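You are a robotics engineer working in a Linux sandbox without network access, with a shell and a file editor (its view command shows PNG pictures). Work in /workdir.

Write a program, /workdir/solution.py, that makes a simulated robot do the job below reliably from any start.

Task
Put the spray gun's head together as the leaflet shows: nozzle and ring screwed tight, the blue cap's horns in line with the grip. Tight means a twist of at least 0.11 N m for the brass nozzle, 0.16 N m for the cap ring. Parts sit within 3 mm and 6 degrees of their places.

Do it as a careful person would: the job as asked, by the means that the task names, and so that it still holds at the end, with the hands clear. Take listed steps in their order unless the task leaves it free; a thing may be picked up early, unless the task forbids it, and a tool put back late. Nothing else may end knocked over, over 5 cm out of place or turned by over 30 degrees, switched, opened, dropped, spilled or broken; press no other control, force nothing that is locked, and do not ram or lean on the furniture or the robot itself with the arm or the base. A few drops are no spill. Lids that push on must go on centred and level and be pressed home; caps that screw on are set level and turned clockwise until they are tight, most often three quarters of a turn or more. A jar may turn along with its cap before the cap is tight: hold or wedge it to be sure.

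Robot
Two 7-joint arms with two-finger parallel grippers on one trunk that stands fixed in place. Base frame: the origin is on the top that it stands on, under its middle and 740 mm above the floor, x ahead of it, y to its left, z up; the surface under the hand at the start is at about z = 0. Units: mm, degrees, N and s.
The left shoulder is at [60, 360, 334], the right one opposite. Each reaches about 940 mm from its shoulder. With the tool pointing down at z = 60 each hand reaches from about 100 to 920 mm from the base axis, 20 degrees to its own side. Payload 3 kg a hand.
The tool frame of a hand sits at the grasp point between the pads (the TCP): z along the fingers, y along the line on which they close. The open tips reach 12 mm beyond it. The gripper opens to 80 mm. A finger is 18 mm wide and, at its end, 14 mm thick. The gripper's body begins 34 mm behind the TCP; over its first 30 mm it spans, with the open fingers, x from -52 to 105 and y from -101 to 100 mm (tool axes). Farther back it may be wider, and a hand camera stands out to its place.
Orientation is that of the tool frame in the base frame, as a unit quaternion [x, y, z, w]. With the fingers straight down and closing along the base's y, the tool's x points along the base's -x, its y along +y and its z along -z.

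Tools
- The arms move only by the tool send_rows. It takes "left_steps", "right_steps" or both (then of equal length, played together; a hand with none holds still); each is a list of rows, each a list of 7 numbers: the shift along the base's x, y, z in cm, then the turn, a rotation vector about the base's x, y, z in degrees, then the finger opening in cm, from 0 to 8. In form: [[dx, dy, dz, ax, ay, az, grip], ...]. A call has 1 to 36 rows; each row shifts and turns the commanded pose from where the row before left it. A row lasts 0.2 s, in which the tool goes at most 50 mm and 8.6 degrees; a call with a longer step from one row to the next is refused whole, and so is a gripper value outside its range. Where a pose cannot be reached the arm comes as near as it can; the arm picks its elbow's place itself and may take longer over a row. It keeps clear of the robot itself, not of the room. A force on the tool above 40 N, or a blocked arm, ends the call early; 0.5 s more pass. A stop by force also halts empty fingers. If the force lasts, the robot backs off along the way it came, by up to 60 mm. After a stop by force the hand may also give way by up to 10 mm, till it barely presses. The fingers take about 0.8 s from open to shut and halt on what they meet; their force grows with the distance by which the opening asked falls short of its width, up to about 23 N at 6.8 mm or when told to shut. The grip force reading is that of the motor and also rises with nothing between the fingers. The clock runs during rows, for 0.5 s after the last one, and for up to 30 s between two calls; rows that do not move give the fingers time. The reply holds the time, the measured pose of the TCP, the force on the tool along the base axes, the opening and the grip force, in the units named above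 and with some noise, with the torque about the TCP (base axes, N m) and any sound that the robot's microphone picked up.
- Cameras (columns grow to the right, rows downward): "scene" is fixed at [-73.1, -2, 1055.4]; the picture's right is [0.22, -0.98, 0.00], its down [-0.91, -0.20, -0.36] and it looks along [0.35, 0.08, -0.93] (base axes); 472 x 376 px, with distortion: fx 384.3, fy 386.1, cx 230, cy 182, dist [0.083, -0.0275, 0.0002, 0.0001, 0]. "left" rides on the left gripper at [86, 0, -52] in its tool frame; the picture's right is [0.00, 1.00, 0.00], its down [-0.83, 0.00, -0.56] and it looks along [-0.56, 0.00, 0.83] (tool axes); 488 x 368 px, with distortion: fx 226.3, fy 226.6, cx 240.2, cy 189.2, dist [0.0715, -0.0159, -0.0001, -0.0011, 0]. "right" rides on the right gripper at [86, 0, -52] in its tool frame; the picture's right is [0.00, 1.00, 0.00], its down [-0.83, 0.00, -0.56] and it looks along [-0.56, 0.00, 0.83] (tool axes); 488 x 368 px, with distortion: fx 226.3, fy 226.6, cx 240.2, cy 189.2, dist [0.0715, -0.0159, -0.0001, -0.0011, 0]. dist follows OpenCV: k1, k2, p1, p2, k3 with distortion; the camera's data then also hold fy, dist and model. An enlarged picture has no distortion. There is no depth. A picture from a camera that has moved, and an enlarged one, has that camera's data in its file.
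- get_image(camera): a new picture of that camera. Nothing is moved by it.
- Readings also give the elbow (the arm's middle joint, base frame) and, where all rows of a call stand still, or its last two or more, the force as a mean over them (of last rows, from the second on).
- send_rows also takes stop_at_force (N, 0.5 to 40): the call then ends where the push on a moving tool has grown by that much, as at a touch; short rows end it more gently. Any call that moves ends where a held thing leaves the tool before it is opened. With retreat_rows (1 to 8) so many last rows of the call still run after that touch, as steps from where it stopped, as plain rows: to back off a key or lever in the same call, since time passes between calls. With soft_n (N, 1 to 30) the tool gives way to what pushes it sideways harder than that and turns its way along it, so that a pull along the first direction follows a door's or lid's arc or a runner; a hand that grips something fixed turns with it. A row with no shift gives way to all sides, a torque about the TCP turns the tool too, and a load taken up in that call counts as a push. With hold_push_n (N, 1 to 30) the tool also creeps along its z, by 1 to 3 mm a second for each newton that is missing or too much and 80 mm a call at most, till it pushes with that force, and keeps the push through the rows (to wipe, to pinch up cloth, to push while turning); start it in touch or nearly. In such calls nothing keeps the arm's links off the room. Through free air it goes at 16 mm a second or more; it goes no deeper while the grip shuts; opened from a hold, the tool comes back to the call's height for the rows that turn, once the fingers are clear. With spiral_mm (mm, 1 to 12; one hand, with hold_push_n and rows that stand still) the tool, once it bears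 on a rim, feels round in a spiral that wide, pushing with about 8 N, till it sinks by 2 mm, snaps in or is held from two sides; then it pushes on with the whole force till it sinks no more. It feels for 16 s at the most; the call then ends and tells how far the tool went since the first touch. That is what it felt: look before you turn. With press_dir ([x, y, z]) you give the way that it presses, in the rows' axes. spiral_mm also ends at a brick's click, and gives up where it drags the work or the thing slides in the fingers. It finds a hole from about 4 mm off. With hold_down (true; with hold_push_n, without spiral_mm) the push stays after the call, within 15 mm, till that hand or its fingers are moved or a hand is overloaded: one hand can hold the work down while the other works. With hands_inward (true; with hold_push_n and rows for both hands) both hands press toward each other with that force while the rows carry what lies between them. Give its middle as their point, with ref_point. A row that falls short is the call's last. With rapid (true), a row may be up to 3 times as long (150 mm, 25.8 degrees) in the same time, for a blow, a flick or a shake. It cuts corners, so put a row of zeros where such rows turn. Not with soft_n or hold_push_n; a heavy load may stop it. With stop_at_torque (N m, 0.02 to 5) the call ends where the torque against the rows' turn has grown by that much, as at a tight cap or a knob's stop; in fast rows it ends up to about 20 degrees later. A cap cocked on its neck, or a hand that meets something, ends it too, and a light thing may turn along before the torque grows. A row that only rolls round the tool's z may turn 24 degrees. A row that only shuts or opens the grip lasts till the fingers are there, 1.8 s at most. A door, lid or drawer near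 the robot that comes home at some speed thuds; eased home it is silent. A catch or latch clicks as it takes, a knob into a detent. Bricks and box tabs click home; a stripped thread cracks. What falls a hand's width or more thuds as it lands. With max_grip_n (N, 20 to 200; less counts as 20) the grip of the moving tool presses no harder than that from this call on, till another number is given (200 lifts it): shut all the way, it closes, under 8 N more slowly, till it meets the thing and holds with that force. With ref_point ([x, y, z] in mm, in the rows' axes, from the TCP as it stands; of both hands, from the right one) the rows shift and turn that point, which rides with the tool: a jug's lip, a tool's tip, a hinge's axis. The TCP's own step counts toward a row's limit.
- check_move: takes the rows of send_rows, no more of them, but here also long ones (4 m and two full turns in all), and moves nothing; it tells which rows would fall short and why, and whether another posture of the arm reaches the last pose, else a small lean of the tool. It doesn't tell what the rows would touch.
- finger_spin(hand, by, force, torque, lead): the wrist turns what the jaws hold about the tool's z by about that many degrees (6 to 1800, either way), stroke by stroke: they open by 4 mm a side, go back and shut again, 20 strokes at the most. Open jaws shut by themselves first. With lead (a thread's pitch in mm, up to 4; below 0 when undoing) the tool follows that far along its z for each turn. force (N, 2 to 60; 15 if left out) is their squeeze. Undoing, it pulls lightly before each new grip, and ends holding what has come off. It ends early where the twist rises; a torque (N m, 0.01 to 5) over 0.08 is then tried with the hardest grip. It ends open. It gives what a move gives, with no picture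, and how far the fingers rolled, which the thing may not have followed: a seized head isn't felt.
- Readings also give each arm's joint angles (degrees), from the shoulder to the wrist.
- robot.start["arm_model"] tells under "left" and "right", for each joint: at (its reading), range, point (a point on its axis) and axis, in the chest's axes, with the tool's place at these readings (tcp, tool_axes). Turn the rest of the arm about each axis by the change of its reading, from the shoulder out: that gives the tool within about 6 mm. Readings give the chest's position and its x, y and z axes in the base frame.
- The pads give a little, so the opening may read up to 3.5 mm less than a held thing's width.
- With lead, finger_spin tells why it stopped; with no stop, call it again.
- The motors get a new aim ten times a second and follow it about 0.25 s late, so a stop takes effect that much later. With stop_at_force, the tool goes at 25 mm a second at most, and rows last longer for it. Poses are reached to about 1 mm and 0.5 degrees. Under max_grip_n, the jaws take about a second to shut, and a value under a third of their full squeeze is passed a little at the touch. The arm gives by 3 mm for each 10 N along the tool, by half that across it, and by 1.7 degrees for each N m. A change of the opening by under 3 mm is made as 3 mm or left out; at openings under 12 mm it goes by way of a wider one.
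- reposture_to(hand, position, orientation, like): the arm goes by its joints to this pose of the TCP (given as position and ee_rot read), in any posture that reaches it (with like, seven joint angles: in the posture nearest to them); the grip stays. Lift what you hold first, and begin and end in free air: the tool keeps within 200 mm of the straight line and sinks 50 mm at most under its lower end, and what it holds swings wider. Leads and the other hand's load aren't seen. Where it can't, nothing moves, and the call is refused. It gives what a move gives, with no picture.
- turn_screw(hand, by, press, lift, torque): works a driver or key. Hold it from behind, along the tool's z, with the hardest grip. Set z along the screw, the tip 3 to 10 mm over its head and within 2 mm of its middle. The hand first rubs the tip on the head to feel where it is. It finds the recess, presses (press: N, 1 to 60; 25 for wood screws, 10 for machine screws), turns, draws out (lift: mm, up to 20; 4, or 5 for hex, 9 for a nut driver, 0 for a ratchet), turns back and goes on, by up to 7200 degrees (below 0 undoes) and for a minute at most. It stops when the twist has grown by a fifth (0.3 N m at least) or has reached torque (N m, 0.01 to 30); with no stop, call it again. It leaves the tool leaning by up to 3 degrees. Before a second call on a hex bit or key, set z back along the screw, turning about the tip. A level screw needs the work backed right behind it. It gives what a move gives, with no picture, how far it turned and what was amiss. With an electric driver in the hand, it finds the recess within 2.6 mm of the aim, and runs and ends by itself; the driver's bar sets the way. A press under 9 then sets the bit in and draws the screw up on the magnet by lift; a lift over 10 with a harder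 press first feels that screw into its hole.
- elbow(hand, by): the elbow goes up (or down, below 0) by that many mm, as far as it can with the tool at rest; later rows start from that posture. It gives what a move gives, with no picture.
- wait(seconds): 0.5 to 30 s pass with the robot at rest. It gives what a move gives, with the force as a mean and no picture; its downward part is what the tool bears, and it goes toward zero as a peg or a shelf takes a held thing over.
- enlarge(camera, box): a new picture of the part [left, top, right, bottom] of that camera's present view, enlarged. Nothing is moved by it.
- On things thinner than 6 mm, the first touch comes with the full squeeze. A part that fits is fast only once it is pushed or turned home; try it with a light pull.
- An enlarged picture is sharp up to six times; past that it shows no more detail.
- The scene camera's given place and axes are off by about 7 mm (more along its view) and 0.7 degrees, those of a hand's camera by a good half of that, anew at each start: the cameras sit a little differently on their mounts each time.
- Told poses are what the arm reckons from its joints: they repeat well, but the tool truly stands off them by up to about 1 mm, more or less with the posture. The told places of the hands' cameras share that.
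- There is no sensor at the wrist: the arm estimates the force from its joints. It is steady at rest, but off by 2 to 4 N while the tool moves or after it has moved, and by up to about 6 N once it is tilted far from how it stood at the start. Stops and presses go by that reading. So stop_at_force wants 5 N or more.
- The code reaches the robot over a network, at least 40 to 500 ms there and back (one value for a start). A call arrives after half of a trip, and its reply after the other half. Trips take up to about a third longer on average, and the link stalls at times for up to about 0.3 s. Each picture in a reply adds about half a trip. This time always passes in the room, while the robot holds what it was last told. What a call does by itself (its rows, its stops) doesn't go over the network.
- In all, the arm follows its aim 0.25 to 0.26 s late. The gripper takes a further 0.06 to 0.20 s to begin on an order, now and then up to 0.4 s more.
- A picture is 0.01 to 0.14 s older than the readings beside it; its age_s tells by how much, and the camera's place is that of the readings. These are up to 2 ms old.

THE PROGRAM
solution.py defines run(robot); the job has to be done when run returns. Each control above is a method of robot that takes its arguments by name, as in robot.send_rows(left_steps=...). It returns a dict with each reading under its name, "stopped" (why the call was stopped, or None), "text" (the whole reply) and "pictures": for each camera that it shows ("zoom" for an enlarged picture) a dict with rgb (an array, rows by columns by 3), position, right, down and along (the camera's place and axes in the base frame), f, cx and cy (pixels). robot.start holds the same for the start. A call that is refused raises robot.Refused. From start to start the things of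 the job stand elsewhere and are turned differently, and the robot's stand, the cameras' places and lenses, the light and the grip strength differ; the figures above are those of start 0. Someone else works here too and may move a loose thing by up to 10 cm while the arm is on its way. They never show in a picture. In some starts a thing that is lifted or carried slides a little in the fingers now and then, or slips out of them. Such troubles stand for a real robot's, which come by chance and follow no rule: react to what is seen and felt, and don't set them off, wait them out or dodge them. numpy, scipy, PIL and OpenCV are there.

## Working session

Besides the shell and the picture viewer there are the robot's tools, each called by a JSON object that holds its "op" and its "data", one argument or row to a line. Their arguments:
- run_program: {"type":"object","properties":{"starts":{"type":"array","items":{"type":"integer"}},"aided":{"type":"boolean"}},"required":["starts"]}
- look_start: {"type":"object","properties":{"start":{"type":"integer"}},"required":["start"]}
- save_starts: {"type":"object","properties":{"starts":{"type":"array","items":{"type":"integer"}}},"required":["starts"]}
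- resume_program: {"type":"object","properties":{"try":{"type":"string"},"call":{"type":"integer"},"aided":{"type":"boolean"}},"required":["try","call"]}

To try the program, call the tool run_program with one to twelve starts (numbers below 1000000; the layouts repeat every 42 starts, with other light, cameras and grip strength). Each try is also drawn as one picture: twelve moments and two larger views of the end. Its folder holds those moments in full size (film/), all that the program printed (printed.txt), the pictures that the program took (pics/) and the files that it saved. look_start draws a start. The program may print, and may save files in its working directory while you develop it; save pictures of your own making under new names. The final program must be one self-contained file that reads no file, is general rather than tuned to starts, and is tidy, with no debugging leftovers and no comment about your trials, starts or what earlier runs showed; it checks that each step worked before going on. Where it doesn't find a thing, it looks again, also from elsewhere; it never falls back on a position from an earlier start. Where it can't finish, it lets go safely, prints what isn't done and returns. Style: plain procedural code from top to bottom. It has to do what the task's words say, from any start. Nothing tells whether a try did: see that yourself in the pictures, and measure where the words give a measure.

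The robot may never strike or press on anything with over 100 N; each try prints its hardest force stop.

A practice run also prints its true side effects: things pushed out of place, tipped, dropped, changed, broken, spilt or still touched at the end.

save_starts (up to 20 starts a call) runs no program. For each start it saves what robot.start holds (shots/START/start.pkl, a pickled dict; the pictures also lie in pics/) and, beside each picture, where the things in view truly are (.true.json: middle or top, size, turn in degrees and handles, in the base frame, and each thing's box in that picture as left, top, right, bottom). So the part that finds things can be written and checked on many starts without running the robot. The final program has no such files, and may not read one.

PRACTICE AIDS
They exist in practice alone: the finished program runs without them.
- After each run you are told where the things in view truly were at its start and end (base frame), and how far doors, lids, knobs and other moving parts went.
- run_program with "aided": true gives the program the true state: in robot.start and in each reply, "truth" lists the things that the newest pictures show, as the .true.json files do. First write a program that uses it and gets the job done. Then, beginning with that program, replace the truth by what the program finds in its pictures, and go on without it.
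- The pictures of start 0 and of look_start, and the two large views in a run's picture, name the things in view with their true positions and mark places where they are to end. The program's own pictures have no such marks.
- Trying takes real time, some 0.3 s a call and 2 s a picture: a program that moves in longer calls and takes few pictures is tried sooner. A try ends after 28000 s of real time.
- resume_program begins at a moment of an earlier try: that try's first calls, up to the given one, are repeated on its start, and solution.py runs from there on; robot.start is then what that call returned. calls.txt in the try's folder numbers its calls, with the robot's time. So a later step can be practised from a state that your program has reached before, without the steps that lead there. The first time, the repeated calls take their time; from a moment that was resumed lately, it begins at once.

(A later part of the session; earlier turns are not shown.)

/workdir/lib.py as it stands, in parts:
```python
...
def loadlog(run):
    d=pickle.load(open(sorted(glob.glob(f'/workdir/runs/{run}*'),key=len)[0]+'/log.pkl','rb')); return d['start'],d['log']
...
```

```bash
cd /workdir; cat src/b_arm.py
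```

```text
# ---------------------------------------------------------------- arm and room model

def box_balls(low, high, radius):
    """Balls (x, y, z, radius) that line the inside of a box."""
    low, high = np.minimum(low, high) + radius, np.maximum(low, high) - radius
    counts = np.ceil((high - low) / (1.8 * radius)).astype(int) + 1
    return np.array([[*(low + (high - low) * np.array(i) / np.maximum(counts - 1, 1)), radius]
                     for i in itertools.product(*map(range, counts))
                     if any(k in (0, n - 1) for k, n in zip(i, counts))])


def line_balls(a, b, radius):
    count = int(np.linalg.norm(np.subtract(b, a)) / radius) + 2
    return np.c_[np.linspace(a, b, count), np.full(count, radius)]


HAND_BALLS = np.vstack([
    box_balls((-32, -102, -100), (32, 102, -35), 13), box_balls((-53, -17, -85), (-30, 17, -41), 9),
    [[94, 0, -64, 23], [0, 75, -125, 32], [0, -75, -125, 32]], line_balls((35, 0, -95), (80, 0, -72), 12),
    line_balls((0, 0, -130), (0, 0, -170), 47)])
# The room round the hand that the robot keeps free of its own feet.
GUARD_BALLS = np.array([(x, side * y, z, radius) for side in (1, -1) for x, y, z, radius in (
    (0, 81, -51, 47), (0, 25, -65, 50), (-11, 83, -111, 40), (100, 7, -63, 33), (0, 0, -140, 65), (-55, 16, -44, 21))], float)
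PAD_BALLS = box_balls((-9, 0, -5), (9, 14, 12), 3.5)
SHANK_BALLS = np.vstack([box_balls((-10.5, 12, -37), (10.5, 28, -18), 7), box_balls((-9.5, 8, -20), (9.5, 21, -4), 6)])


def finger_balls(width):
    one = np.vstack([PAD_BALLS, SHANK_BALLS]) + [0, width / 2, 0, 0]
    return np.vstack([one, one * [1, -1, 1, 1]])


def place_balls(balls, position, rotation):
    """Balls carried by one pose or by a stack of poses."""
    centres = balls[:, :3] @ np.swapaxes(rotation, -1, -2) + np.asarray(position)[..., None, :]
    return np.concatenate([centres, np.broadcast_to(balls[:, 3:], centres.shape[:-1] + (1,))], -1)


def make_arm(start, hand):
    """The arm's joints, and balls that cover its links, at the readings of the start.

    blocked collects the postures at which the arm has met something.
    """
    told = start["arm_model"][hand]
    chest, axes = np.array(start["chest position"]), np.array(start["chest axes"]).T
    point = np.array(told["point"]) @ axes.T + chest
    axis = unit(np.array(told["axis"]) @ axes.T)
    tool = np.array(told["tcp"]) @ axes.T + chest, Rotation.from_matrix(axes @ np.array(told["tool_axes"]).T).as_matrix()
    shoulder, elbow, wrist = point[1], point[3], point[4]
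    along = axis[4] * np.sign(axis[4] @ (wrist - elbow))
    aside = -np.sign(shoulder[1]) * axis[5]
    links = {
        1: np.vstack([line_balls(shoulder - 65 * axis[1], shoulder + 65 * axis[1], 62),
                      line_balls(shoulder, point[2] - 60 * unit(point[2] - shoulder), 62)]),
        2: line_balls(elbow - 55 * axis[3], elbow + 55 * axis[3], 58),
        4: np.vstack([line_balls(wrist - 350 * along, wrist - 210 * along, 58),
                      line_balls(wrist - 190 * along + 65 * aside, wrist + 85 * aside, 42),
                      line_balls(wrist, wrist + 45 * aside, 55)]),
        5: line_balls(tool[0] - 190 * tool[1][:, 2], tool[0] - 245 * tool[1][:, 2], 48)}
    return SimpleNamespace(at=np.array(told["at"]), range=np.array(told["range"]), point=point, axis=axis,
                           tool=tool, links=links, foot=shoulder * [1, 1, 0], blocked=[])


def joint_motions(arm, joints):
    """How each link is displaced at these joint angles (a stack of them)."""
    position, rotation = np.zeros((len(joints), 3)), np.tile(np.eye(3), (len(joints), 1, 1))
    motions = []
    for j in range(7):
        step = turn((joints[:, j, None] - arm.at[j]) * arm.axis[j])
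        position = position + np.einsum("nij,nj->ni", rotation, arm.point[j] - step @ arm.point[j])
        rotation = rotation @ step
        motions.append((position, rotation))
    return motions


def tool_poses(arm, motions):
    position, rotation = motions[6]
    return position + rotation @ arm.tool[0], rotation @ arm.tool[1]


def solve_joints(arm, positions, rotations, joints, rounds=40, centring=0.25):
    """Damped least squares from the given joints; also tells which poses were reached."""
    joints = np.array(joints, float)
    low, high = arm.range.T + [[3], [-3]]
    for k in range(rounds + 1):
        motions = joint_motions(arm, joints)
        position, rotation = tool_poses(arm, motions)
        error = np.c_[(positions - position) / 300, np.radians(rotvec(rotations @ rotation.transpose(0, 2, 1)))]
        if k == rounds:
            return joints, np.linalg.norm(error, axis=1) < 0.005
        axes = np.stack([m[1] @ a for m, a in zip(motions, arm.axis)], 1)
        points = np.stack([m[0] + m[1] @ p for m, p in zip(motions, arm.point)], 1)
        jacobian_t = np.concatenate([np.cross(axes, position[:, None] - points) / 300, axes], 2)
        jacobian = jacobian_t.transpose(0, 2, 1)
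        away = np.clip(1 - (joints - low) / 35, 0, 1) ** 2 - np.clip(1 - (high - joints) / 35, 0, 1) ** 2
        bias = away * (centring if k < rounds - 6 else 0.0)
        wanted = error - np.einsum("nij,nj->ni", jacobian, bias)
        step = bias + (jacobian_t @ np.linalg.solve(jacobian @ jacobian_t + 0.002 * np.eye(6), wanted[..., None]))[..., 0]
        step *= np.minimum(1, 0.5 / np.maximum(np.abs(step).max(1, keepdims=True), 1e-9))
        joints = np.clip(joints + np.degrees(step), low, high)


def link_balls(arm, motions):
    return np.concatenate([place_balls(balls, *motions[j]) for j, balls in arm.links.items()], 1)


def box_distance(points, low, high):
    over = np.maximum(np.subtract(low, points), points - high)
    return np.linalg.norm(np.maximum(over, 0), axis=-1) + np.minimum(over.max(-1), 0)


def rod_distance(points, a, b, radius):
    """Distance to a flat-ended cylinder from a to b."""
    length = np.linalg.norm(np.subtract(b, a))
    axis = np.subtract(b, a) / length
    offset = points - a
    along = offset @ axis
    radial = np.sqrt(np.maximum(np.sum(offset ** 2, -1) - along ** 2, 0)) - radius
    axial = np.abs(along - length / 2) - length / 2
    return np.hypot(np.maximum(radial, 0), np.maximum(axial, 0)) + np.minimum(np.maximum(radial, axial), 0)


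def solids_distance(points, solids):
    """Distance to the nearest of some boxes (low, high) and cylinders (a, b, radius)."""
    return np.min([(box_distance if len(s) == 2 else rod_distance)(points, *s) for s in solids], 0)


def local(points, pose):
    return (points - pose[0]) @ pose[1]


# The gun's frame: origin in the middle of the head's face, y toward the grip.
HEAD_HEIGHT = 149.0
GUN_SOLIDS = [((0, 0, -130), (0, 0, 0), 19), ((0, 0, -70), (0, 0, -48), 27), ((-9, 15, -62), (9, 107, -26)),
              ((0, 0, -82), (0, 162, -118), 19), ((0, -15, -28), (0, -46, -38), 9), ((0, -44, -37), (0, -62, -42), 22),
              ((0, -60, -41), (0, -114, -58), 30), ((15, -14, -130), (58, 14, -44))]
PLATE = (-50, -60, -HEAD_HEIGHT), (50, 140, -130)
MAST_SOLIDS = [((0, 0, 0), (0, 0, 50), 51), ((-75, -28, 45), (68, 28, 100)), ((-12, 0, 60), (-95, 0, 1000), 20)]
BOARD_SIZE = np.array([230.0, 560.0, 9.0])
# The leaflet's frame: origin in the middle of its lower edge, z up its face, x into it.
LEAFLET_SIZE = np.array([420.0, 297.0])
LEAFLET_LEAN = 27.0
WALL_BEYOND_BOARD = 415.0
OFF_THE_TABLE = [((-1500, -1500, -5), (-375, 1500, 0)), ((WALL_BEYOND_BOARD, -1500, 0), (1500, 1500, 10))]
# The studio lamp that hangs over the table's right end: its near lower corner in the board's frame, and its box.
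LAMP_CORNER = np.array([-25.0, -850, 400]), turn(EZ * -36) @ turn(EY * -10)
LAMP_BOX = (0, -850, 0), (380, 0, 900)


def foot_solids(arm):
    return [(arm.foot, arm.foot + 300 * EZ, 60), (arm.foot, arm.foot + 40 * EZ, 70),
            (arm.foot + [-155, -98, 0], arm.foot + [30, 98, 18]), (arm.foot + [-155, -70, 0], arm.foot + [10, 70, 95])]


def beside_board(w, points):
    """How far the points lie outside the board's outline; below zero within it."""
    return (np.abs(local(points, w.board)[..., :2]) - BOARD_SIZE[:2] / 2).max(-1)


def ground_level(w, points, margin):
    """The height of the table, the board or the stand's plate under the points, each taken wider by the margin."""
    on_plate = box_distance(local(points, w.gun)[..., :2], PLATE[0][:2], PLATE[1][:2]) < margin
    return np.where(on_plate, HEAD_HEIGHT + PLATE[1][2], np.where(beside_board(w, points) < margin, BOARD_SIZE[2], 0))


def ground_gap(w, balls):
    """Least distance of the balls from the table, the work board and the stand's plate."""
    points = balls[..., :3]
    gap = points[..., 2]
    if w.gun is not None:
        gap = np.min([gap, box_distance(local(points, w.board), -BOARD_SIZE / 2, BOARD_SIZE / 2),
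                      box_distance(local(points, w.gun), *PLATE)], 0)
    return (gap - balls[..., 3]).min(-1)


def gun_gap(w, balls):
    if w.gun is None:
        return (balls[..., 2] - balls[..., 3]).min(-1) - 200
    stack = ((0, 0, 0), (0, 0, w.stack_top), w.stack_radius)
    return (solids_distance(local(balls[..., :3], w.gun), GUN_SOLIDS + [stack]) - balls[..., 3]).min(-1)


def room_gap(w, balls):
    """Least distance of the balls from the mast, the lamp, the leaflet and the wall behind it."""
    points = balls[..., :3]
    gaps = [solids_distance(points, MAST_SOLIDS), points[..., 0] + 330]
    if w.gun is None:
        gaps += [box_distance(points, (100, -2000, 380), (900, -660, 2000)), 650 - points[..., 0]]
    else:
        gaps += [box_distance(local(points - w.board[0], LAMP_CORNER), *LAMP_BOX) - 20,
                 w.board[0][0] + WALL_BEYOND_BOARD - points[..., 0]]
    if w.leaflet is None:
        gaps.append(box_distance(points, (380, -900, 0), (900, 900, 275)))
    else:
        half, height = LEAFLET_SIZE[0] / 2 + 10, LEAFLET_SIZE[1] + 8
        gaps.append(box_distance(local(points, w.leaflet), (-3, -half, -150), (200, half, height)))
    return (np.min(gaps, 0) - balls[..., 3]).min(-1)


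def balls_gap(a, b):
    apart = np.sum(a[..., :3] ** 2, -1)[..., None] + np.sum(b[..., :3] ** 2, -1)[..., None, :] \
        - 2 * a[..., :3] @ np.swapaxes(b[..., :3], -1, -2)
    return (np.sqrt(np.maximum(apart, 0)) - a[..., 3:] - b[..., None, :, 3]).min((-1, -2))


def joints_of(w, hand):
    return np.array(w.reading[hand + "_joint angles"])


def other(hand):
    return HANDS[1 - HANDS.index(hand)]


def own_slack(w, hand, joints, extra=None):
    """By how much postures clear the room, and by how much the robot's feet and shoulder, beyond the margins kept.

    The balls in extra (fingers, a held part) ride on the tool and are to travel freely.
    """
    arm = w.arms[hand]
    motions = joint_motions(arm, joints)
    tool = tool_poses(arm, motions)
    links, body = link_balls(arm, motions), place_balls(HAND_BALLS, *tool)
    room = [ground_gap(w, links) - 20, gun_gap(w, links) - 15, room_gap(w, links) - 12, room_gap(w, body) - 8]
    room += [np.abs(joints - blocked)[:, :4].max(1) - 15 for blocked in arm.blocked]
    if extra is not None:
        body = np.concatenate([body, place_balls(extra, *tool)], 1)
        room += [ground_gap(w, body) - 45, gun_gap(w, body) - 14, room_gap(w, body) - 14]
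    front = np.concatenate([links[:, -len(arm.links[5]) - 3:], body], 1)
    guard, own = place_balls(GUARD_BALLS, *tool), [balls_gap(front, links[:, :len(arm.links[1])]) - 28]
    for each in w.arms.values():
        own += [(solids_distance(front[..., :3], foot_solids(each)) - front[..., 3]).min(-1) - 33,
                (rod_distance(guard[..., :3], each.foot, each.foot + 140 * EZ, 80) - guard[..., 3]).min(-1) - 9]
    return np.min(room, 0), np.min(own, 0)


def partner_slack(w, hand, joints, partner_joints):
    """By how much postures clear the other arm, beyond the margins that the robot keeps."""
    balls = [np.concatenate([link_balls(arm, motions), place_balls(HAND_BALLS[::3], *tool_poses(arm, motions))], 1)
             for arm, stack in ((w.arms[hand], joints), (w.arms[other(hand)], partner_joints[None]))
             for motions in [joint_motions(arm, stack)]]
    balls[1][0, :len(w.arms[hand].links[1]), 3] += 15
    return balls_gap(balls[0], balls[1][0]) - 45


def posture_slack(w, hand, joints, extra, ease):
    """The least slack of each posture; the margins toward the robot itself are eased by this much."""
    room, own = own_slack(w, hand, joints, extra)
    return np.minimum(room, np.minimum(own, partner_slack(w, hand, joints, joints_of(w, other(hand)))) + ease)


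def limit_margin(arm, joints):
    return np.minimum(joints - arm.range[:, 0], arm.range[:, 1] - joints)


REST_POSTURES = np.array([[-40.0, -45, 0, 140, 0, 85, -40], [-100, -20, 0, 135, 0, 65, -40], [-5, -40, 0, 125, 0, 95, -40]])


def postures(w, hand, poses):
    """Several tries at joint angles for each pose: joints, the pose's index, a cost."""
    arm = w.arms[hand]
    inward = -np.sign(arm.foot[1])
    seeds, owners = [], []
    for index, (position, rotation) in enumerate(poses):
        wrist = position - 207 * rotation[:, 2] - arm.foot
        heading = inward * np.degrees(np.arctan2(wrist[1], wrist[0]))
        for swivel, roll in itertools.product((-55, 0, 55), (-130, 30)):
            seeds.append([heading - swivel, 10 if np.hypot(*wrist[:2]) > 450 else -20, swivel, 125, 0, 60, roll])
            owners.append(index)
    owners = np.array(owners)
    positions, rotations = np.array([p[0] for p in poses]), np.array([p[1] for p in poses])
    joints, reached = solve_joints(arm, positions[owners], rotations[owners], seeds)
    reached &= joints[:, 3] > 48
    joints, owners = joints[reached], owners[reached]
    tight = np.clip(1 - limit_margin(arm, joints) / 30, 0, 1) ** 2
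    straight = np.clip(1 - joints[:, 5] / 25, 0, 2) + np.clip((72 - joints[:, 3]) / 20, 0, 2) ** 2
    return joints, owners, 10 * tight.sum(1) + 8 * straight + np.abs(joints[:, [2, 4]]).sum(1) / 60


def way_is_free(w, hand, a, b, extra, ease):
    """Whether the straight way between two postures keeps the margins; it is tried in long steps first."""
    for step in (25, 2.5):
        count = int(np.abs(b - a).max() / step) + 2
        slack = posture_slack(w, hand, np.linspace(a, b, count), extra, ease)
        # An end that lies inside the margins may be left, as long as the way only gets freer from there.
        way = np.abs(b - a).max() * np.linspace(0, 1, count)
        if np.any(slack < np.minimum(0, np.minimum(slack[0] - 2 + 0.3 * way, slack[-1] - 2 + 0.3 * way[::-1]))):
            return False
    return True


def joint_route(w, hand, goal, extra, ease):
    """Postures that lead from the present one to the goal, straight between them; None if there are none."""
    arm, start = w.arms[hand], joints_of(w, hand)
    if way_is_free(w, hand, start, goal, extra, ease):
        return [goal]
    nodes, line = [start, goal], np.linspace(start, goal, 5)
    position, rotation = tool_poses(arm, joint_motions(arm, line))
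    for height in (0.0, 180.0, 260.0, 340.0, 420.0):
        raised = np.c_[position[:, :2], np.maximum(position[:, 2] + 50, height)]
        joints, reached = solve_joints(arm, raised, rotation, line, 15)
        nodes += list(joints[reached])
    for folded in ([-55, 0, 148, 0, 85], [-20, 0, 115, 0, 85]):
        ends = [np.r_[end[0] + 0.7 * end[2], folded, end[6]] for end in (start, goal)]
        nodes += list(np.linspace(*ends, 6))
    spread = np.random.default_rng(0).normal(size=(80, 7)) * [25, 15, 20, 15, 20, 20, 20]
    scattered = np.vstack([np.linspace(*ends, 40), np.linspace(start, goal, 40)]) + spread
    nodes = np.vstack([nodes, np.clip(scattered, *(arm.range.T + [[8], [-8]]))])
    nodes = nodes[np.r_[True, True, posture_slack(w, hand, nodes[2:], extra, ease) > 0]]
    high = np.maximum(tool_poses(arm, joint_motions(arm, nodes))[0][:, 2] - 250, 0) * (0.15 if hand in w.held else 0)
    length = np.linalg.norm((nodes[:, None] - nodes) * [1, 1, 1, 1, 0.5, 0.5, 0.2], axis=2) + 15 + high + high[:, None]
    checked = set()
    for _ in range(800):
        total, before = dijkstra(np.where(np.isfinite(length), length, 0), indices=1, return_predecessors=True)
        if not np.isfinite(total[0]):
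            break
        route = [0]
        while route[-1] != 1:
            route.append(before[route[-1]])
        for leg in zip(route, route[1:]):
            if leg not in checked and not way_is_free(w, hand, nodes[leg[0]], nodes[leg[1]], extra, ease):
                length[leg] = length[leg[::-1]] = np.inf
                break
            checked.add(leg)
        else:
            return list(nodes[route[1:]])
    return None
```

```bash
cd /workdir; cat devhead.py; cat sm.py; cat lib.py | head -80; cut -c1-220 runs/035_start63/dbg.txt | head -150
```

```text
import pickle as _pk, time as _tm, traceback as _tb
np.set_printoptions(suppress=True,linewidth=220,precision=1)
class Spy:
    """logs calls and pictures"""
    def __init__(s,robot,verbose=True):
        s._r=robot; s.h="right"; s.start=robot.start; s.Refused=robot.Refused; s.log=[]; s.n=0; s.last=robot.start; s.tag=''; s.verbose=verbose; s.w=None; s.t0=_tm.time(); s.truth=None; s.snaps={}
    def __getattr__(s,name):
        f=getattr(s._r,name)
        def call(**kw):
            try: r=f(**kw)
            except s.Refused as e:
                print(f'  [{s.n}] REFUSED',name,str(e)[:300]); raise
            s.n+=1
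            if r.get('truth'): s.truth={t['name']:t for t in r['truth']}
            if r.get('pictures'):
                for c,p in r['pictures'].items():
                    w=s.w
                    s.log.append(dict(n=s.n,tag=s.tag,camera=kw.get('camera'),pic=p,state={k:v for k,v in s.last.items() if k not in('pictures','text','truth')},truth=r.get('truth'),
                        mount=w and dict(w.mount),told_mount=w and dict(w.told_mount),gun=w and w.gun,board=w and w.board,leaflet=w and w.leaflet,parts=w and dict(w.parts),seated=w and dict(w.seated),held=w and dict(w.held),stack=w and (w.stack_top,w.stack_radius),by=_tb.extract_stack()[-4].name))
            elif 't' in r:
                s.last=r
                h=kw.get('hand') or ('left' if 'left_steps' in kw else 'right' if 'right_steps' in kw else getattr(s,'h','right')); s.h=h
                ex=[l for l in r['text'].split('\n') if not l.startswith(('t:','left_','right_','chest','left joints','right joints','head pan'))]
                if s.verbose or ex or r['stopped']:
                    o={k:v for k,v in kw.items() if k not in('left_steps','right_steps','hand','position','orientation','like')}
                    dq=f" dq{np.abs(np.array(r[h+'_joint angles'])-kw['like']).max():.0f}" if 'like' in kw else ''
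                    print(f"  [{s.n}] {r['t']} {name[:6]} {h[0]} {o or ''} p{r[h+'_position']} F{r[h+'_contact_force']} T{r[h+'_wrist_torque']} w{r[h+'_width']}/{r[h+'_finger_force']} q{np.round(r[h+'_joint angles']).astype(int).tolist()}{dq}",r['stopped'] or '',ex or '')
            return r
        return call
    def snap(s,w):
        d={k:v for k,v in vars(w).items() if k not in('robot','reading','lens')}; d['reading']={k:v for k,v in w.reading.items() if k not in('pictures','truth','arm_model')}
        d['lens']={c:{**{k:v for k,v in p.items() if k!='rgb'},'size':p['rgb'].shape} for c,p in w.lens.items()}
        s.snaps[s.n]=_pk.dumps(d); print('SNAP',s.n,s.last['t'])
    def restore(s,blob,n):
        import base64,zlib
        w=SimpleNamespace(robot=s,**_pk.loads(zlib.decompress(base64.b64decode(blob)))); s.w=w; s.n=n
        for p in w.lens.values(): p['rgb']=np.zeros(p['size'],np.uint8)
        act(w,'wait',seconds=.5)
        return w
    def save(s):
        _pk.dump(dict(start=s.start,log=s.log,snaps=s.snaps),open('log.pkl','wb')); print('calls',s.n,'pics',len(s.log),'real',round(_tm.time()-s.t0),'cpu',round(_tm.process_time()))
    def tr(s,*names):
        for n,t in (s.truth or {}).items():
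            if any(k in n for k in names): print('     TRUTH',n,t['centre'],'yaw',t['yaw'],'tilt',t['tilt'],t['foot_top_z'])
def run(robot):
    import sys
    spy=Spy(robot,True); out=sys.stdout
    if not VERBOSE: sys.stdout=open('dbg.txt','w',buffering=1)
    try: job(spy)
    except Exception:
        _tb.print_exc(file=sys.stdout); print(_tb.format_exc().split('\n')[-2][:200],file=out)
    finally: spy.save(); sys.stdout=out
import sys,glob,re
for d in sorted(glob.glob(f'/workdir/runs/{sys.argv[1]}_*'),key=lambda s:int(s.split('start')[-1])):
    try: L=open(d+'/dbg.txt').read().split('\n')
    except FileNotFoundError: L=open(d+'/printed.txt').read().split('\n')
    out=[];n=''
    for l in L:
        m=re.match(r'\s+\[(\d+)\]',l)
        if m: n=m.group(1)
        if l.startswith('GRIP'): p=l.split(); out.append(p[1][:3]+p[2][0].upper()+('' if p[3]=='True' else '*'))
        elif 'Beginning' in l or l.startswith('Stopping'): out.append(f'<{n} '+l.replace('. Beginning again.','')+'>')
        elif l.startswith('   refused'): out.append(f'({n} '+re.sub(r'\s+',' ',l.strip()).replace('.','')+')')
        elif l.startswith('NO ROUTE'): out.append(f'({n} NOROUTE)')
        elif l.startswith('HORN'): out.append('h%.1f'%float(l.split()[1]))
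        elif 'leant' in l or 'blocked' in l or 'passed its limit' in l: out.append(f'!!{n}')
        elif m and re.search(r'sound|heard|thud|crack|click|slid|left the',l): out.append(f'[{n} '+l[l.index(' q[')+30:][:110]+']')
        elif 'finger ' in l and 'rolled' in l: out.append('s'+re.search(r"rolled: ([-\d]+)",l).group(1)+('t' if 'twist at' in l else ''))
        elif 'spiral' in l: out.append('@')
        elif l.startswith('The head is'): out.append('OK')
        elif 'Error' in l: out.append(l)
    print(d.split('_start')[-1]+':',' '.join(out))
import pickle,time,glob,os
for f in sorted(glob.glob('/workdir/src/[a-y]_*.py')): exec(compile(open(f).read(),f,'exec'))
np.set_printoptions(suppress=True,linewidth=200,precision=2)
from dv import sheet
def told_pose(pic): return np.array(pic['position'],float),Rotation.from_matrix(np.array([pic['right'],pic['down'],pic['along']]).T).as_matrix()
def draw(view,items,s=1,camera=None):
    im=cv2.resize(view.rgb,None,fx=s,fy=s,interpolation=cv2.INTER_CUBIC)
    v=SimpleNamespace(**{**vars(view),'pose':camera or view.pose})
    for shape,pose in items:
        _,px,n=visible_edges(v,shape,pose,0.8)
        for p in (px+.5)*s-.5: cv2.circle(im,tuple(np.int32(p*16)),int(14),(0,255,0),-1,cv2.LINE_AA,4)
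    return im
def loadlog(run):
    d=pickle.load(open(sorted(glob.glob(f'/workdir/runs/{run}*'),key=len)[0]+'/log.pkl','rb')); return d['start'],d['log']
def logview(l,mount=None):
    told=told_pose(l['pic']); h=l['camera']
    if h not in HANDS or l['told_mount'] is None: return make_view(l['pic'],told)
    tool=compose(told,inverse(l['told_mount'][h]))
    return make_view(l['pic'],compose(tool,mount or l['mount'][h]),tool,l['state'][h+'_width'])
def resid(items,reach=0.7):
    """per rim: LSQ (dr,dz); per wall: dr"""
    rows={}
    for view,cam,shape,pose in items:
        slopes(view); v=SimpleNamespace(**{**vars(view),'pose':cam})
        P,px,n=visible_edges(v,shape,pose,0.5); sc=v.focal/np.linalg.norm(pose[0]-cam[0])
        off,q=match_edges(v,px,n,reach*sc)
        r=np.hypot(P[:,0],P[:,1]); er=P*[1,1,0]/r[:,None]
        J=lambda d:np.sum((project(v,pose[0]+(P+0.01*d)@pose[1].T)-px)*n,1)/0.01
        Jr,Jz=J(er),J(EZ)
        for i in range(len(P)):
            k=[j for j,(a,b) in enumerate(shape.rims) if abs(a-r[i])<1e-3 and abs(b-P[i,2])<1e-3]
            if k: key=('rim',*shape.rims[k[0]].round(2).tolist())
            else:
                key=('other',)
                for (r0,z0),(r1,z1) in zip(shape.outline,shape.outline[1:]):
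                    if z0<P[i,2]<z1 and abs(r0+(r1-r0)*(P[i,2]-z0)/(z1-z0)-r[i])<1e-2: key=('wall',float(r0),float(z0),float(z1),'lo' if P[i,2]<(z0+z1)/2 else 'hi')
            rows.setdefault(key,[]).append((Jr[i]/sc,Jz[i]/sc,off[i]/sc,q[i]))
    for k,a in sorted(rows.items(),key=str):
        a=np.array(a); A=a[:,:2]*([1,1] if k[0]=='rim' else [1,0]); wq=a[:,3].copy()
        for _ in range(8):
            x=np.linalg.solve((A.T*wq)@A+0.3*np.eye(2),(A.T*wq)@a[:,2]); wq=a[:,3]/(1+((a[:,2]-A@x)/.12)**2)
        print('  ',k,'dr,dz',x,'n',len(a),'q %.2f'%a[:,3].mean(),'inl %.2f'%wq.mean())
def loadw(run,n):
    d=pickle.load(open(sorted(glob.glob(f'/workdir/runs/{run}*'),key=len)[0]+'/log.pkl','rb'))
    w=SimpleNamespace(robot=None,**pickle.loads(d['snaps'][n]))
    for p in w.lens.values(): p['rgb']=np.zeros(p['size'],np.uint8)
    if not hasattr(w,'reading'): w.reading=[l for l in d['log'] if l['n']<=n][-1]['state']
    return w
  [1] 1.7 wait r {'seconds': 1} p[538.5, -18.0, 383.4] F[0.1, 0.0, 0.0] T[0.0, 0.01, 0.0] w80.0/0.0 q[31, 5, 5, 104, 0, 70, 36]  
  [8] 7.1 repost l  p[299.0, 560.9, 457.3] F[-0.4, 1.4, 0.7] T[-0.13, -0.2, 0.11] w80.0/0.1 q[-41, -45, 0, 140, 0, 85, -40] dq1  
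  [9] 8.9 repost r  p[336.4, -1.5, 453.6] F[0.4, -1.5, 0.1] T[0.31, 0.14, -0.29] w80.0/0.1 q[33, -5, 8, 106, 22, 103, 42] dq8  
  [11] 11.7 repost r  p[387.1, 147.3, 452.9] F[-0.4, -0.8, 1.6] T[0.14, -0.14, -0.27] w80.0/0.0 q[45, 23, 4, 70, 23, 108, 53] dq3  
   recognise seal [212.  329.5   9.9] 44 [ 75.  76. 100.]
   recognise nozzle [201.  -31.7   9. ] 91 [ 69.  76. 100.]
   recognise baffle [288.1 392.5  12.3] 1 [83. 74. 99.]
   recognise cap [197.6 -99.5  17.9] 0 [ 78.  93. 100.]
   recognise ring [380.1 -14.9  21.3] 1 [ 78.  91. 100.]
SNAP 19 11.7
The seal: no hand gets at it. Beginning again.
SNAP 19 11.7
  [20] 33.3 repost r  p[279.6, 274.2, 363.1] F[-0.4, -1.5, -0.2] T[0.14, 0.0, -0.26] w80.0/0.1 q[61, 32, 1, 69, 27, 94, 60] dq1  
   recognise seal [ 220.3 -118.3   18.3] 88 [33.  0.  1.]
   recognise seal [ 263.8 -140.8    9.9] 54 [ 9.  0. 68.]
   recognise seal [ 282.4 -141.3    9.4] 43 [8. 0. 0.]
   recognise nozzle [200.3 -31.4   9.5] 89 [ 75.  79. 100.]
   recognise baffle [287.4 392.2  13.6] 1 [79. 69. 99.]
   recognise cap [196.5 -99.7  17.9] 0 [ 72.  69. 100.]
   recognise ring [379.3 -15.   20.9] 2 [74. 97. 99.]
  [29] 45.2 repost r  p[357.6, 146.5, 453.6] F[-1.4, -0.8, -0.4] T[0.04, -0.14, -0.2] w80.0/0.1 q[52, 18, -2, 77, 26, 105, 52] dq2  
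   recognise seal [211.9 329.6   9.9] 44 [ 74.  76. 100.]
   recognise nozzle [200.9 -31.8   9. ] 91 [ 70.  75. 100.]
   recognise baffle [288.3 392.2  13.8] 1 [83. 73. 99.]
   recognise cap [197.6 -99.6  17.9] 0 [ 77.  93. 100.]
   recognise ring [380.2 -15.1  20.4] 1 [ 79.  91. 100.]
  [36] 64.0 repost l  p[382.3, 387.5, 538.3] F[0.0, 1.2, 0.1] T[-0.17, -0.12, -0.03] w80.0/0.1 q[-4, -40, 0, 125, 0, 95, -39] dq1  
  [37] 65.5 send_r r  p[357.2, 146.9, 453.7] F[-0.4, -0.5, 0.0] T[0.02, -0.12, -0.2] w32.3/0.2 q[52, 18, -2, 76, 25, 106, 52]  
  [38] 68.3 repost r  p[479.1, 88.5, 545.7] F[-0.5, -0.8, 1.1] T[0.1, -0.07, -0.25] w32.3/0.0 q[40, 25, 2, 52, 13, 113, -19] dq0  
  [39] 71.5 repost r  p[223.0, 342.3, 67.0] F[0.8, 0.0, 1.2] T[0.06, 0.1, -0.03] w32.3/0.1 q[54, 73, 41, 51, -26, 84, -106] dq0  
   recognise seal [208.5 331.2  10.2] 44 [74. 18. 99.]
The seal: it is not where it was seen. Beginning again.
SNAP 40 71.5
  [41] 74.7 repost r  p[460.0, 169.6, 290.8] F[0.1, -0.2, 0.6] T[0.07, -0.17, -0.02] w32.3/0.0 q[34, 35, 28, 76, -17, 87, -84] dq0  
  [42] 76.8 repost r  p[527.5, -143.0, 465.9] F[1.6, -0.1, 1.8] T[0.3, -0.17, -0.04] w32.3/0.1 q[14, -3, 15, 100, -8, 91, -62] dq1  
  [43] 79.1 repost r  p[381.9, -388.7, 537.3] F[0.2, 0.5, 0.5] T[0.11, -0.11, -0.03] w32.3/0.0 q[-4, -40, -1, 125, 0, 95, -40] dq1  
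  [44] 81.5 repost l  p[278.6, 276.1, 365.1] F[-0.6, 0.5, 2.0] T[0.1, 0.04, 0.28] w80.0/0.0 q[18, -38, -3, 147, 7, 102, 15] dq1  
   recognise seal [ 223.1 -139.3    7.9] 24 [ 4.  3. 22.]
   recognise seal [ 269.4 -138.8    9.9] 53 [ 8.  0. 91.]
   recognise seal [210.9 331.3  10.4] 44 [80. 72. 99.]
   recognise nozzle [201.  -29.5   9.6] 89 [ 76.  75. 100.]
   recognise baffle [287.4 393.8  13.9] 1 [73. 69. 99.]
   recognise cap [197.4 -97.9  17.9] 0 [ 73.  65. 100.]
   recognise ring [380.  -13.5  20.3] 1 [ 74.  79. 100.]
  [53] 101.3 send_r l  p[279.0, 276.1, 365.4] F[-0.6, 0.8, 2.0] T[0.02, 0.06, 0.24] w32.9/0.2 q[18, -37, -3, 147, 6, 102, 15]  
  [54] 103.2 repost l  p[287.8, 311.1, 173.2] F[0.5, 2.8, 1.1] T[-0.17, 0.03, 0.22] w32.9/0.0 q[14, -10, -14, 157, 13, 76, -4] dq2  
  [55] 104.9 repost l  p[246.4, 346.7, 55.3] F[0.4, 1.7, 2.7] T[0.0, -0.15, 0.21] w32.9/0.1 q[12, 11, -15, 161, 18, 56, -15] dq4  
   recognise seal [210.1 331.   11.2] 45 [91. 51. 99.]
   board [-0.8  0. ] [0.9]
GRIP seal left False turning_grips [210.1 332.9  21.4] [-0.6 -0.3 -0.8] [-0.2  1.  -0.2] [-10.4   0.    9.2] 5.9
  [57] 110.7 send_r l  p[238.6, 345.2, 60.3] F[0.0, 1.6, 2.3] T[0.23, -0.07, 0.23] w32.9/0.1 q[12, 2, -15, 170, 18, 46, -14]  
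  [58] 113.5 send_r l {'stop_at_force': 12} p[213.5, 334.9, 26.5] F[-0.1, 1.4, 0.7] T[-0.07, -0.02, 0.23] w32.9/0.0 q[16, 11, -14, 171, 31, 38, -22]  ["left hand out of reach, approached as far as the arm can: row 7 (row
  [59] 116.0 send_r l {'stop_at_force': 20} p[238.5, 345.0, 60.2] F[0.5, 1.5, 0.0] T[-0.17, 0.04, 0.22] w32.9/0.1 q[15, 2, -18, 170, 19, 46, -14]  
The seal: the fingers did not get round it. Beginning again.
SNAP 59 116.0
  [60] 117.9 repost l  p[409.6, 288.8, 218.2] F[0.2, 1.2, -0.1] T[-0.16, -0.06, -0.03] w32.9/0.1 q[20, -15, -22, 153, 31, 60, -22] dq0  
  [61] 120.0 repost l  p[277.0, 276.5, 366.0] F[-0.2, 1.0, 0.6] T[-0.12, -0.08, 0.2] w32.9/0.0 q[19, -38, -4, 147, 6, 102, 16] dq0  
   recognise seal [ 220.1 -125.1   18.4] 93 [15.  3. 12.]
   recognise seal [ 304.2 -139.2    9.5] 47 [8. 0. 0.]
   recognise seal [ 237.2 -139.5   10. ] 73 [5. 0. 5.]
   recognise nozzle [200.9 -29.9   9.5] 89 [ 76.  77. 100.]
   recognise baffle [287.3 393.8  13.8] 1 [69. 69. 99.]
   recognise cap [197.3 -97.6  18.4] 0 [ 75.  64. 100.]
   recognise ring [379.9 -13.6  20.2] 1 [74. 97. 99.]
  [70] 131.3 repost l  p[356.3, 148.8, 455.4] F[-0.3, 2.0, 1.3] T[-0.36, 0.07, 0.07] w32.9/0.0 q[27, -17, 0, 117, 14, 108, 28] dq0  
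   recognise seal [211.2 331.1  10. ] 44 [ 73.  76. 100.]
   recognise nozzle [200.9 -30.6   9. ] 90 [ 68.  71. 100.]
   recognise baffle [287.5 394.4  12.6] 1 [82. 74. 99.]
   recognise cap [197.7 -98.3  17.9] 0 [ 76.  88. 100.]
   recognise ring [380.  -13.3  21.4] 1 [ 76.  90. 100.]
  [77] 148.3 repost l  p[247.3, 347.5, 55.0] F[0.1, 2.0, 0.3] T[-0.05, -0.02, 0.29] w32.9/0.0 q[14, 12, -18, 161, 19, 57, -15] dq1  
   recognise seal [210.  331.1  11. ] 45 [ 90.  52. 100.]
   board [-0.  0.] [0.9]
GRIP seal left False turning_grips [210.  333.1  21.3] [-0.6 -0.3 -0.8] [-0.2  1.  -0.2] [-10.4  -0.    9.2] 6.0
  [79] 154.1 send_r l  p[238.2, 345.5, 60.7] F[-0.1, 2.1, 1.0] T[-0.22, -0.02, 0.35] w32.9/0.0 q[15, 3, -18, 170, 18, 46, -14]  
  [80] 156.8 send_r l {'stop_at_force': 12} p[214.1, 334.9, 26.9] F[-0.1, 2.2, 2.3] T[-0.07, -0.16, 0.34] w32.9/0.0 q[16, 11, -13, 171, 30, 38, -21]  ["left hand out of reach, approached as far as the arm can: row 7 (row
  [81] 159.4 send_r l {'stop_at_force': 20} p[238.0, 345.4, 60.6] F[-1.2, 1.3, 1.7] T[-0.07, -0.27, 0.0] w32.9/0.1 q[14, 2, -18, 170, 19, 46, -15]  
The seal: the fingers did not get round it. Beginning again.
SNAP 81 159.4
  [82] 161.3 repost l  p[409.1, 290.5, 218.9] F[0.6, 1.8, 0.3] T[-0.07, -0.03, 0.01] w32.9/0.1 q[18, -15, -21, 153, 31, 60, -22] dq1  
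  [83] 163.3 repost l  p[277.2, 276.6, 365.4] F[0.7, 1.2, 1.3] T[-0.05, 0.06, 0.13] w32.9/0.1 q[18, -38, -3, 147, 6, 102, 15] dq1  
   recognise seal [ 269.6 -141.9    7.5] 26 [ 5.  0. 98.]
   recognise seal [ 221.1 -116.4   18.4] 89 [33.  1.  3.]
   recognise seal [ 295.8 -138.9    9.7] 48 [9. 0. 0.]
   recognise nozzle [201.1 -29.7   9.4] 89 [ 74.  77. 100.]
   recognise baffle [287.6 393.8  13.7] 1 [76. 69. 99.]
   recognise cap [197.5 -97.8  17.9] 0 [ 74.  65. 100.]
   recognise ring [380.  -13.5  20.2] 1 [ 75.  89. 100.]
  [92] 174.6 repost l  p[355.8, 148.6, 455.2] F[0.2, 0.8, 1.2] T[-0.11, -0.07, 0.1] w32.9/0.0 q[27, -17, 0, 117, 14, 108, 28] dq0  
   recognise seal [211.4 331.1   9.9] 44 [73. 77. 99.]
   recognise nozzle [201.4 -30.6   9.1] 90 [ 73.  69. 100.]
   recognise baffle [287.7 394.4  12.6] 1 [82. 73. 99.]
   recognise cap [198.  -98.5  17.9] 0 [ 76.  89. 100.]
   recognise ring [380.6 -13.9  20.3] 1 [ 78.  90. 100.]
  [99] 192.2 repost l  p[382.0, 388.6, 537.7] F[0.4, -0.4, 0.6] T[0.05, -0.09, 0.09] w32.9/0.0 q[-4, -40, -1, 125, 0, 95, -40] dq1  
  [100] 194.5 repost r  p[527.5, -138.7, 466.1] F[0.1, -0.7, 0.8] T[0.36, -0.07, -0.16] w32.3/0.0 q[13, -2, 16, 100, -9, 92, -62] dq2  
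  [101] 196.6 repost r  p[457.1, 174.3, 292.6] F[0.4, -0.1, 2.0] T[0.17, -0.12, 0.01] w32.3/0.0 q[35, 35, 27, 75, -17, 88, -84] dq0  
  [102] 198.7 repost r  p[222.9, 344.4, 68.1] F[0.1, -0.6, 1.9] T[0.19, -0.16, -0.11] w32.3/0.0 q[55, 73, 40, 50, -24, 84, -107] dq1  
   recognise seal [208.4 331.4  10.2] 44 [ 75.  19. 100.]
The seal: it is not where it was seen. Beginning again.
SNAP 103 198.7
  [104] 202.1 repost r  p[461.8, 172.5, 295.3] F[-0.6, 0.1, 0.6] T[0.1, 0.01, -0.11] w32.3/0.0 q[34, 36, 28, 74, -17, 88, -84] dq2  
  [105] 204.9 repost r  p[528.4, -139.3, 468.7] F[0.0, -0.6, 0.3] T[0.35, -0.05, -0.02] w32.3/0.1 q[15, -2, 13, 100, -8, 91, -62] dq0  
  [106] 207.1 repost r  p[381.8, -387.5, 538.0] F[0.0, -0.9, -0.1] T[0.17, -0.07, -0.17] w32.3/0.1 q[-4, -40, -1, 125, 0, 95, -39] dq1  
  [107] 209.4 repost l  p[278.0, 276.8, 365.7] F[0.4, 1.7, 1.1] T[-0.22, 0.07, 0.08] w32.9/0.0 q[18, -38, -3, 147, 6, 102, 15] dq0  
   recognise seal [ -22.1 -118.1    7.9] 25 [ 3.  1. 49.]
   recognise seal [ 219.6 -125.    18.7] 97 [15.  4. 16.]
   recognise seal [ 266.5 -120.5   16.6] 24 [ 8.  0. 49.]
   recognise nozzle [201.1 -29.5   9.5] 89 [ 73.  77. 100.]
   recognise baffle [287.6 393.8  14. ] 1 [70. 69. 99.]
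   recognise cap [197.5 -97.8  17.9] 0 [ 74.  64. 100.]
   recognise ring [380.  -13.3  20.4] 2 [ 74.  89. 100.]
  [116] 221.2 repost l  p[355.5, 148.8, 455.0] F[-0.3, 2.0, 1.7] T[-0.22, -0.18, 0.18] w32.9/0.1 q[27, -17, 0, 117, 14, 108, 28] dq0  
   recognise seal [211.2 331.1  10. ] 44 [ 70.  76. 100.]
   recognise nozzle [201.1 -30.5   9. ] 90 [ 67.  71. 100.]
   recognise baffle [287.5 394.3  12.9] 1 [82. 74. 99.]
   recognise cap [197.9 -98.1  17.9] 0 [ 76.  89. 100.]
   recognise ring [380.1 -13.3  21.2] 1 [ 77.  89. 100.]
  [123] 239.3 repost l  p[382.0, 388.7, 537.5] F[-0.9, 1.3, 1.2] T[-0.33, -0.15, 0.08] w32.9/0.1 q[-4, -40, 0, 125, 0, 95, -40] dq1  
  [124] 242.2 repost r  p[526.3, -139.0, 467.5] F[-0.8, -0.1, 1.4] T[0.37, -0.12, -0.07] w32.3/0.2 q[13, -3, 15, 100, -9, 91, -62] dq2  
  [125] 244.3 repost r  p[457.1, 173.7, 292.0] F[-0.1, -0.5, 1.6] T[0.11, 0.04, -0.07] w32.3/0.1 q[35, 35, 27, 75, -17, 88, -84] dq0  
  [126] 246.6 repost r  p[222.3, 343.5, 68.0] F[-0.5, -0.3, 2.0] T[0.15, -0.18, -0.08] w32.3/0.1 q[55, 72, 39, 50, -24, 84, -107] dq2  
   recognise seal [208.6 331.5  10.1] 44 [76. 21. 98.]
The seal: it is not where it was seen. Beginning again.
SNAP 127 246.6
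  [128] 249.9 repost r  p[461.8, 169.0, 294.9] F[-0.7, 0.0, 1.0] T[0.3, -0.03, -0.02] w32.3/0.0 q[35, 35, 26, 76, -16, 87, -84] dq0  
  [129] 252.8 repost r  p[528.6, -142.0, 468.3] F[-0.2, -0.1, 1.5] T[0.16, -0.07, -0.17] w32.3/0.0 q[15, -2, 13, 100, -8, 91, -62] dq0  
  [130] 255.0 repost r  p[381.8, -388.6, 537.7] F[-1.1, -0.8, 1.3] T[0.35, -0.19, -0.1] w32.3/0.0 q[-4, -40, -1, 125, 0, 95, -40] dq1  
  [131] 257.4 repost l  p[277.5, 276.4, 365.7] F[0.5, 1.2, 0.6] T[-0.17, 0.14, 0.31] w32.9/0.1 q[18, -38, -3, 147, 6, 102, 15] dq1  
   recognise seal [ -18.4 -114.3    7.3] 20 [ 4.  1. 45.]
   recognise seal [ 220.6 -115.6   18.3] 93 [31.  1.  3.]
   recognise seal [  -5.4 -120.3    9.5] 85 [ 7.  1. 18.]
   recognise nozzle [200.6 -29.7   9.5] 89 [ 74.  77. 100.]
   recognise baffle [287.1 394.   14. ] 1 [72. 69. 99.]
   recognise cap [197.  -97.4  18.4] 0 [ 74.  64. 100.]
   recognise ring [379.5 -13.2  20.4] 2 [ 73.  89. 100.]
  [140] 269.9 repost l  p[356.1, 148.5, 455.1] F[0.1, 2.3, 1.5] T[-0.36, -0.13, 0.26] w32.9/0.0 q[27, -17, 0, 117, 14, 108, 28] dq1  
   recognise seal [211.4 331.3  10.1] 44 [ 70.  77. 100.]
   recognise nozzle [201.4 -30.2   9.2] 89 [ 71.  70. 100.]
   recognise baffle [287.8 394.5  12.9] 1 [83. 74. 99.]
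   recognise cap [197.9 -98.2  17.9] 0 [ 76.  89. 100.]
   recognise ring [380.4 -13.6  20.3] 1 [ 77.  90. 100.]
  [147] 290.7 repost l  p[381.9, 388.2, 537.7] F[-1.5, 0.2, 0.2] T[-0.12, -0.2, 0.15] w32.9/0.0 q[-4, -40, 0, 125, 0, 95, -40] dq1  
  [148] 292.8 repost r  p[526.8, -138.6, 467.1] F[0.3, -0.8, 1.7] T[0.32, -0.21, -0.02] w32.3/0.1 q[13, -2, 16, 100, -9, 91, -62] dq2  
  [149] 295.1 repost r  p[457.9, 173.7, 292.5] F[0.5, -0.5, 1.9] T[0.22, 0.11, -0.17] w32.3/0.1 q[35, 35, 26, 76, -17, 87, -84] dq1  
  [150] 297.2 repost r  p[222.7, 343.8, 67.9] F[0.1, -1.4, 2.4] T[0.4, -0.08, -0.2] w32.3/0.1 q[55, 72, 40, 50, -24, 84, -107] dq2  
   recognise seal [208.6 331.3  10.1] 44 [77. 17. 99.]
The seal: it is not where it was seen. Beginning again.
SNAP 151 297.2
  [152] 300.5 repost r  p[461.3, 170.2, 294.7] F[0.4, -1.5, 0.4] T[0.35, -0.06, -0.25] w32.3/0.1 q[34, 35, 28, 76, -17, 87, -84] dq1  
```

```bash
cd /workdir; cat dv.py | head -30; cat > t28.py <<'EOF'
from lib import *
start,log=loadlog('035_start63')
ims=[]
for l in log:
    if l['n'] in (21,22,40,45,56,103):
        print(l['n'],l['camera'],l['by'],l['pic']['rgb'].shape)
        ims.append(l['pic']['rgb'])
im=np.vstack([np.hstack([cv2.resize(i,(488,368)) for i in ims[k:k+3]]) for k in (0,3)])
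cv2.imwrite('v.png',im[...,::-1])
EOF
python3 t28.py
```

```text
import pickle, numpy as np, cv2
from PIL import Image
def load(run): return pickle.load(open(f'runs/{run}/log.pkl','rb'))
def proj(pic,P):
    d=np.asarray(P,float)-pic['position']; z=d@pic['along']; x=d@pic['right']/z; y=d@pic['down']/z
    k=1
    if 'dist' in pic: r2=x*x+y*y; k=1+pic['dist'][0]*r2+pic['dist'][1]*r2*r2
    return np.stack([pic['cx']+pic['f']*x*k,pic['cy']+pic.get('fy',pic['f'])*y*k],-1)
def grid(im,pic,o,a,b,ra,rb,step,s=1):
    for i in np.arange(ra[0],ra[1]+1,step):
        p=proj(pic,[o+a*i+b*t for t in np.linspace(rb[0],rb[1],20)])*s
        cv2.polylines(im,[np.int32(p*16)],False,(255,0,0) if i==0 else (0,160,255),1,cv2.LINE_AA,4)
    for j in np.arange(rb[0],rb[1]+1,step):
        p=proj(pic,[o+a*t+b*j for t in np.linspace(ra[0],ra[1],20)])*s
        cv2.polylines(im,[np.int32(p*16)],False,(255,0,0) if j==0 else (0,160,255),1,cv2.LINE_AA,4)
def sheet(ims,out,cols=3):
    h=max(i.shape[0] for i in ims); w=max(i.shape[1] for i in ims)
    W=np.zeros((h*((len(ims)+cols-1)//cols),w*cols,3),np.uint8)
    for k,i in enumerate(ims): W[h*(k//cols):h*(k//cols)+i.shape[0],w*(k%cols):w*(k%cols)+i.shape[1]]=i
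    Image.fromarray(W).save(out)
def ray(pic,uv):
    x=(uv[0]-pic['cx'])/pic['f']; y=(uv[1]-pic['cy'])/pic.get('fy',pic['f'])
    if 'dist' in pic:
        x0,y0=x,y
        for _ in range(10):
            r2=x*x+y*y;k=1+pic['dist'][0]*r2+pic['dist'][1]*r2*r2; x,y=x0/k,y0/k
    return pic['along']+x*pic['right']+y*pic['down']
def onplane(pic,uv,ax,val):
    d=ray(pic,uv); return (pic['position']+d*(val-pic['position'][ax])/d[ax]).round(1)
def line(im,pic,a,b,c=(255,0,255),s=1):
21 right locate (368, 488, 3)
22 right spot_parts (372, 488, 3)
40 right look_closely (372, 488, 3)
45 left locate (368, 488, 3)
56 left look_closely (372, 488, 3)
103 right look_closely (372, 488, 3)
```

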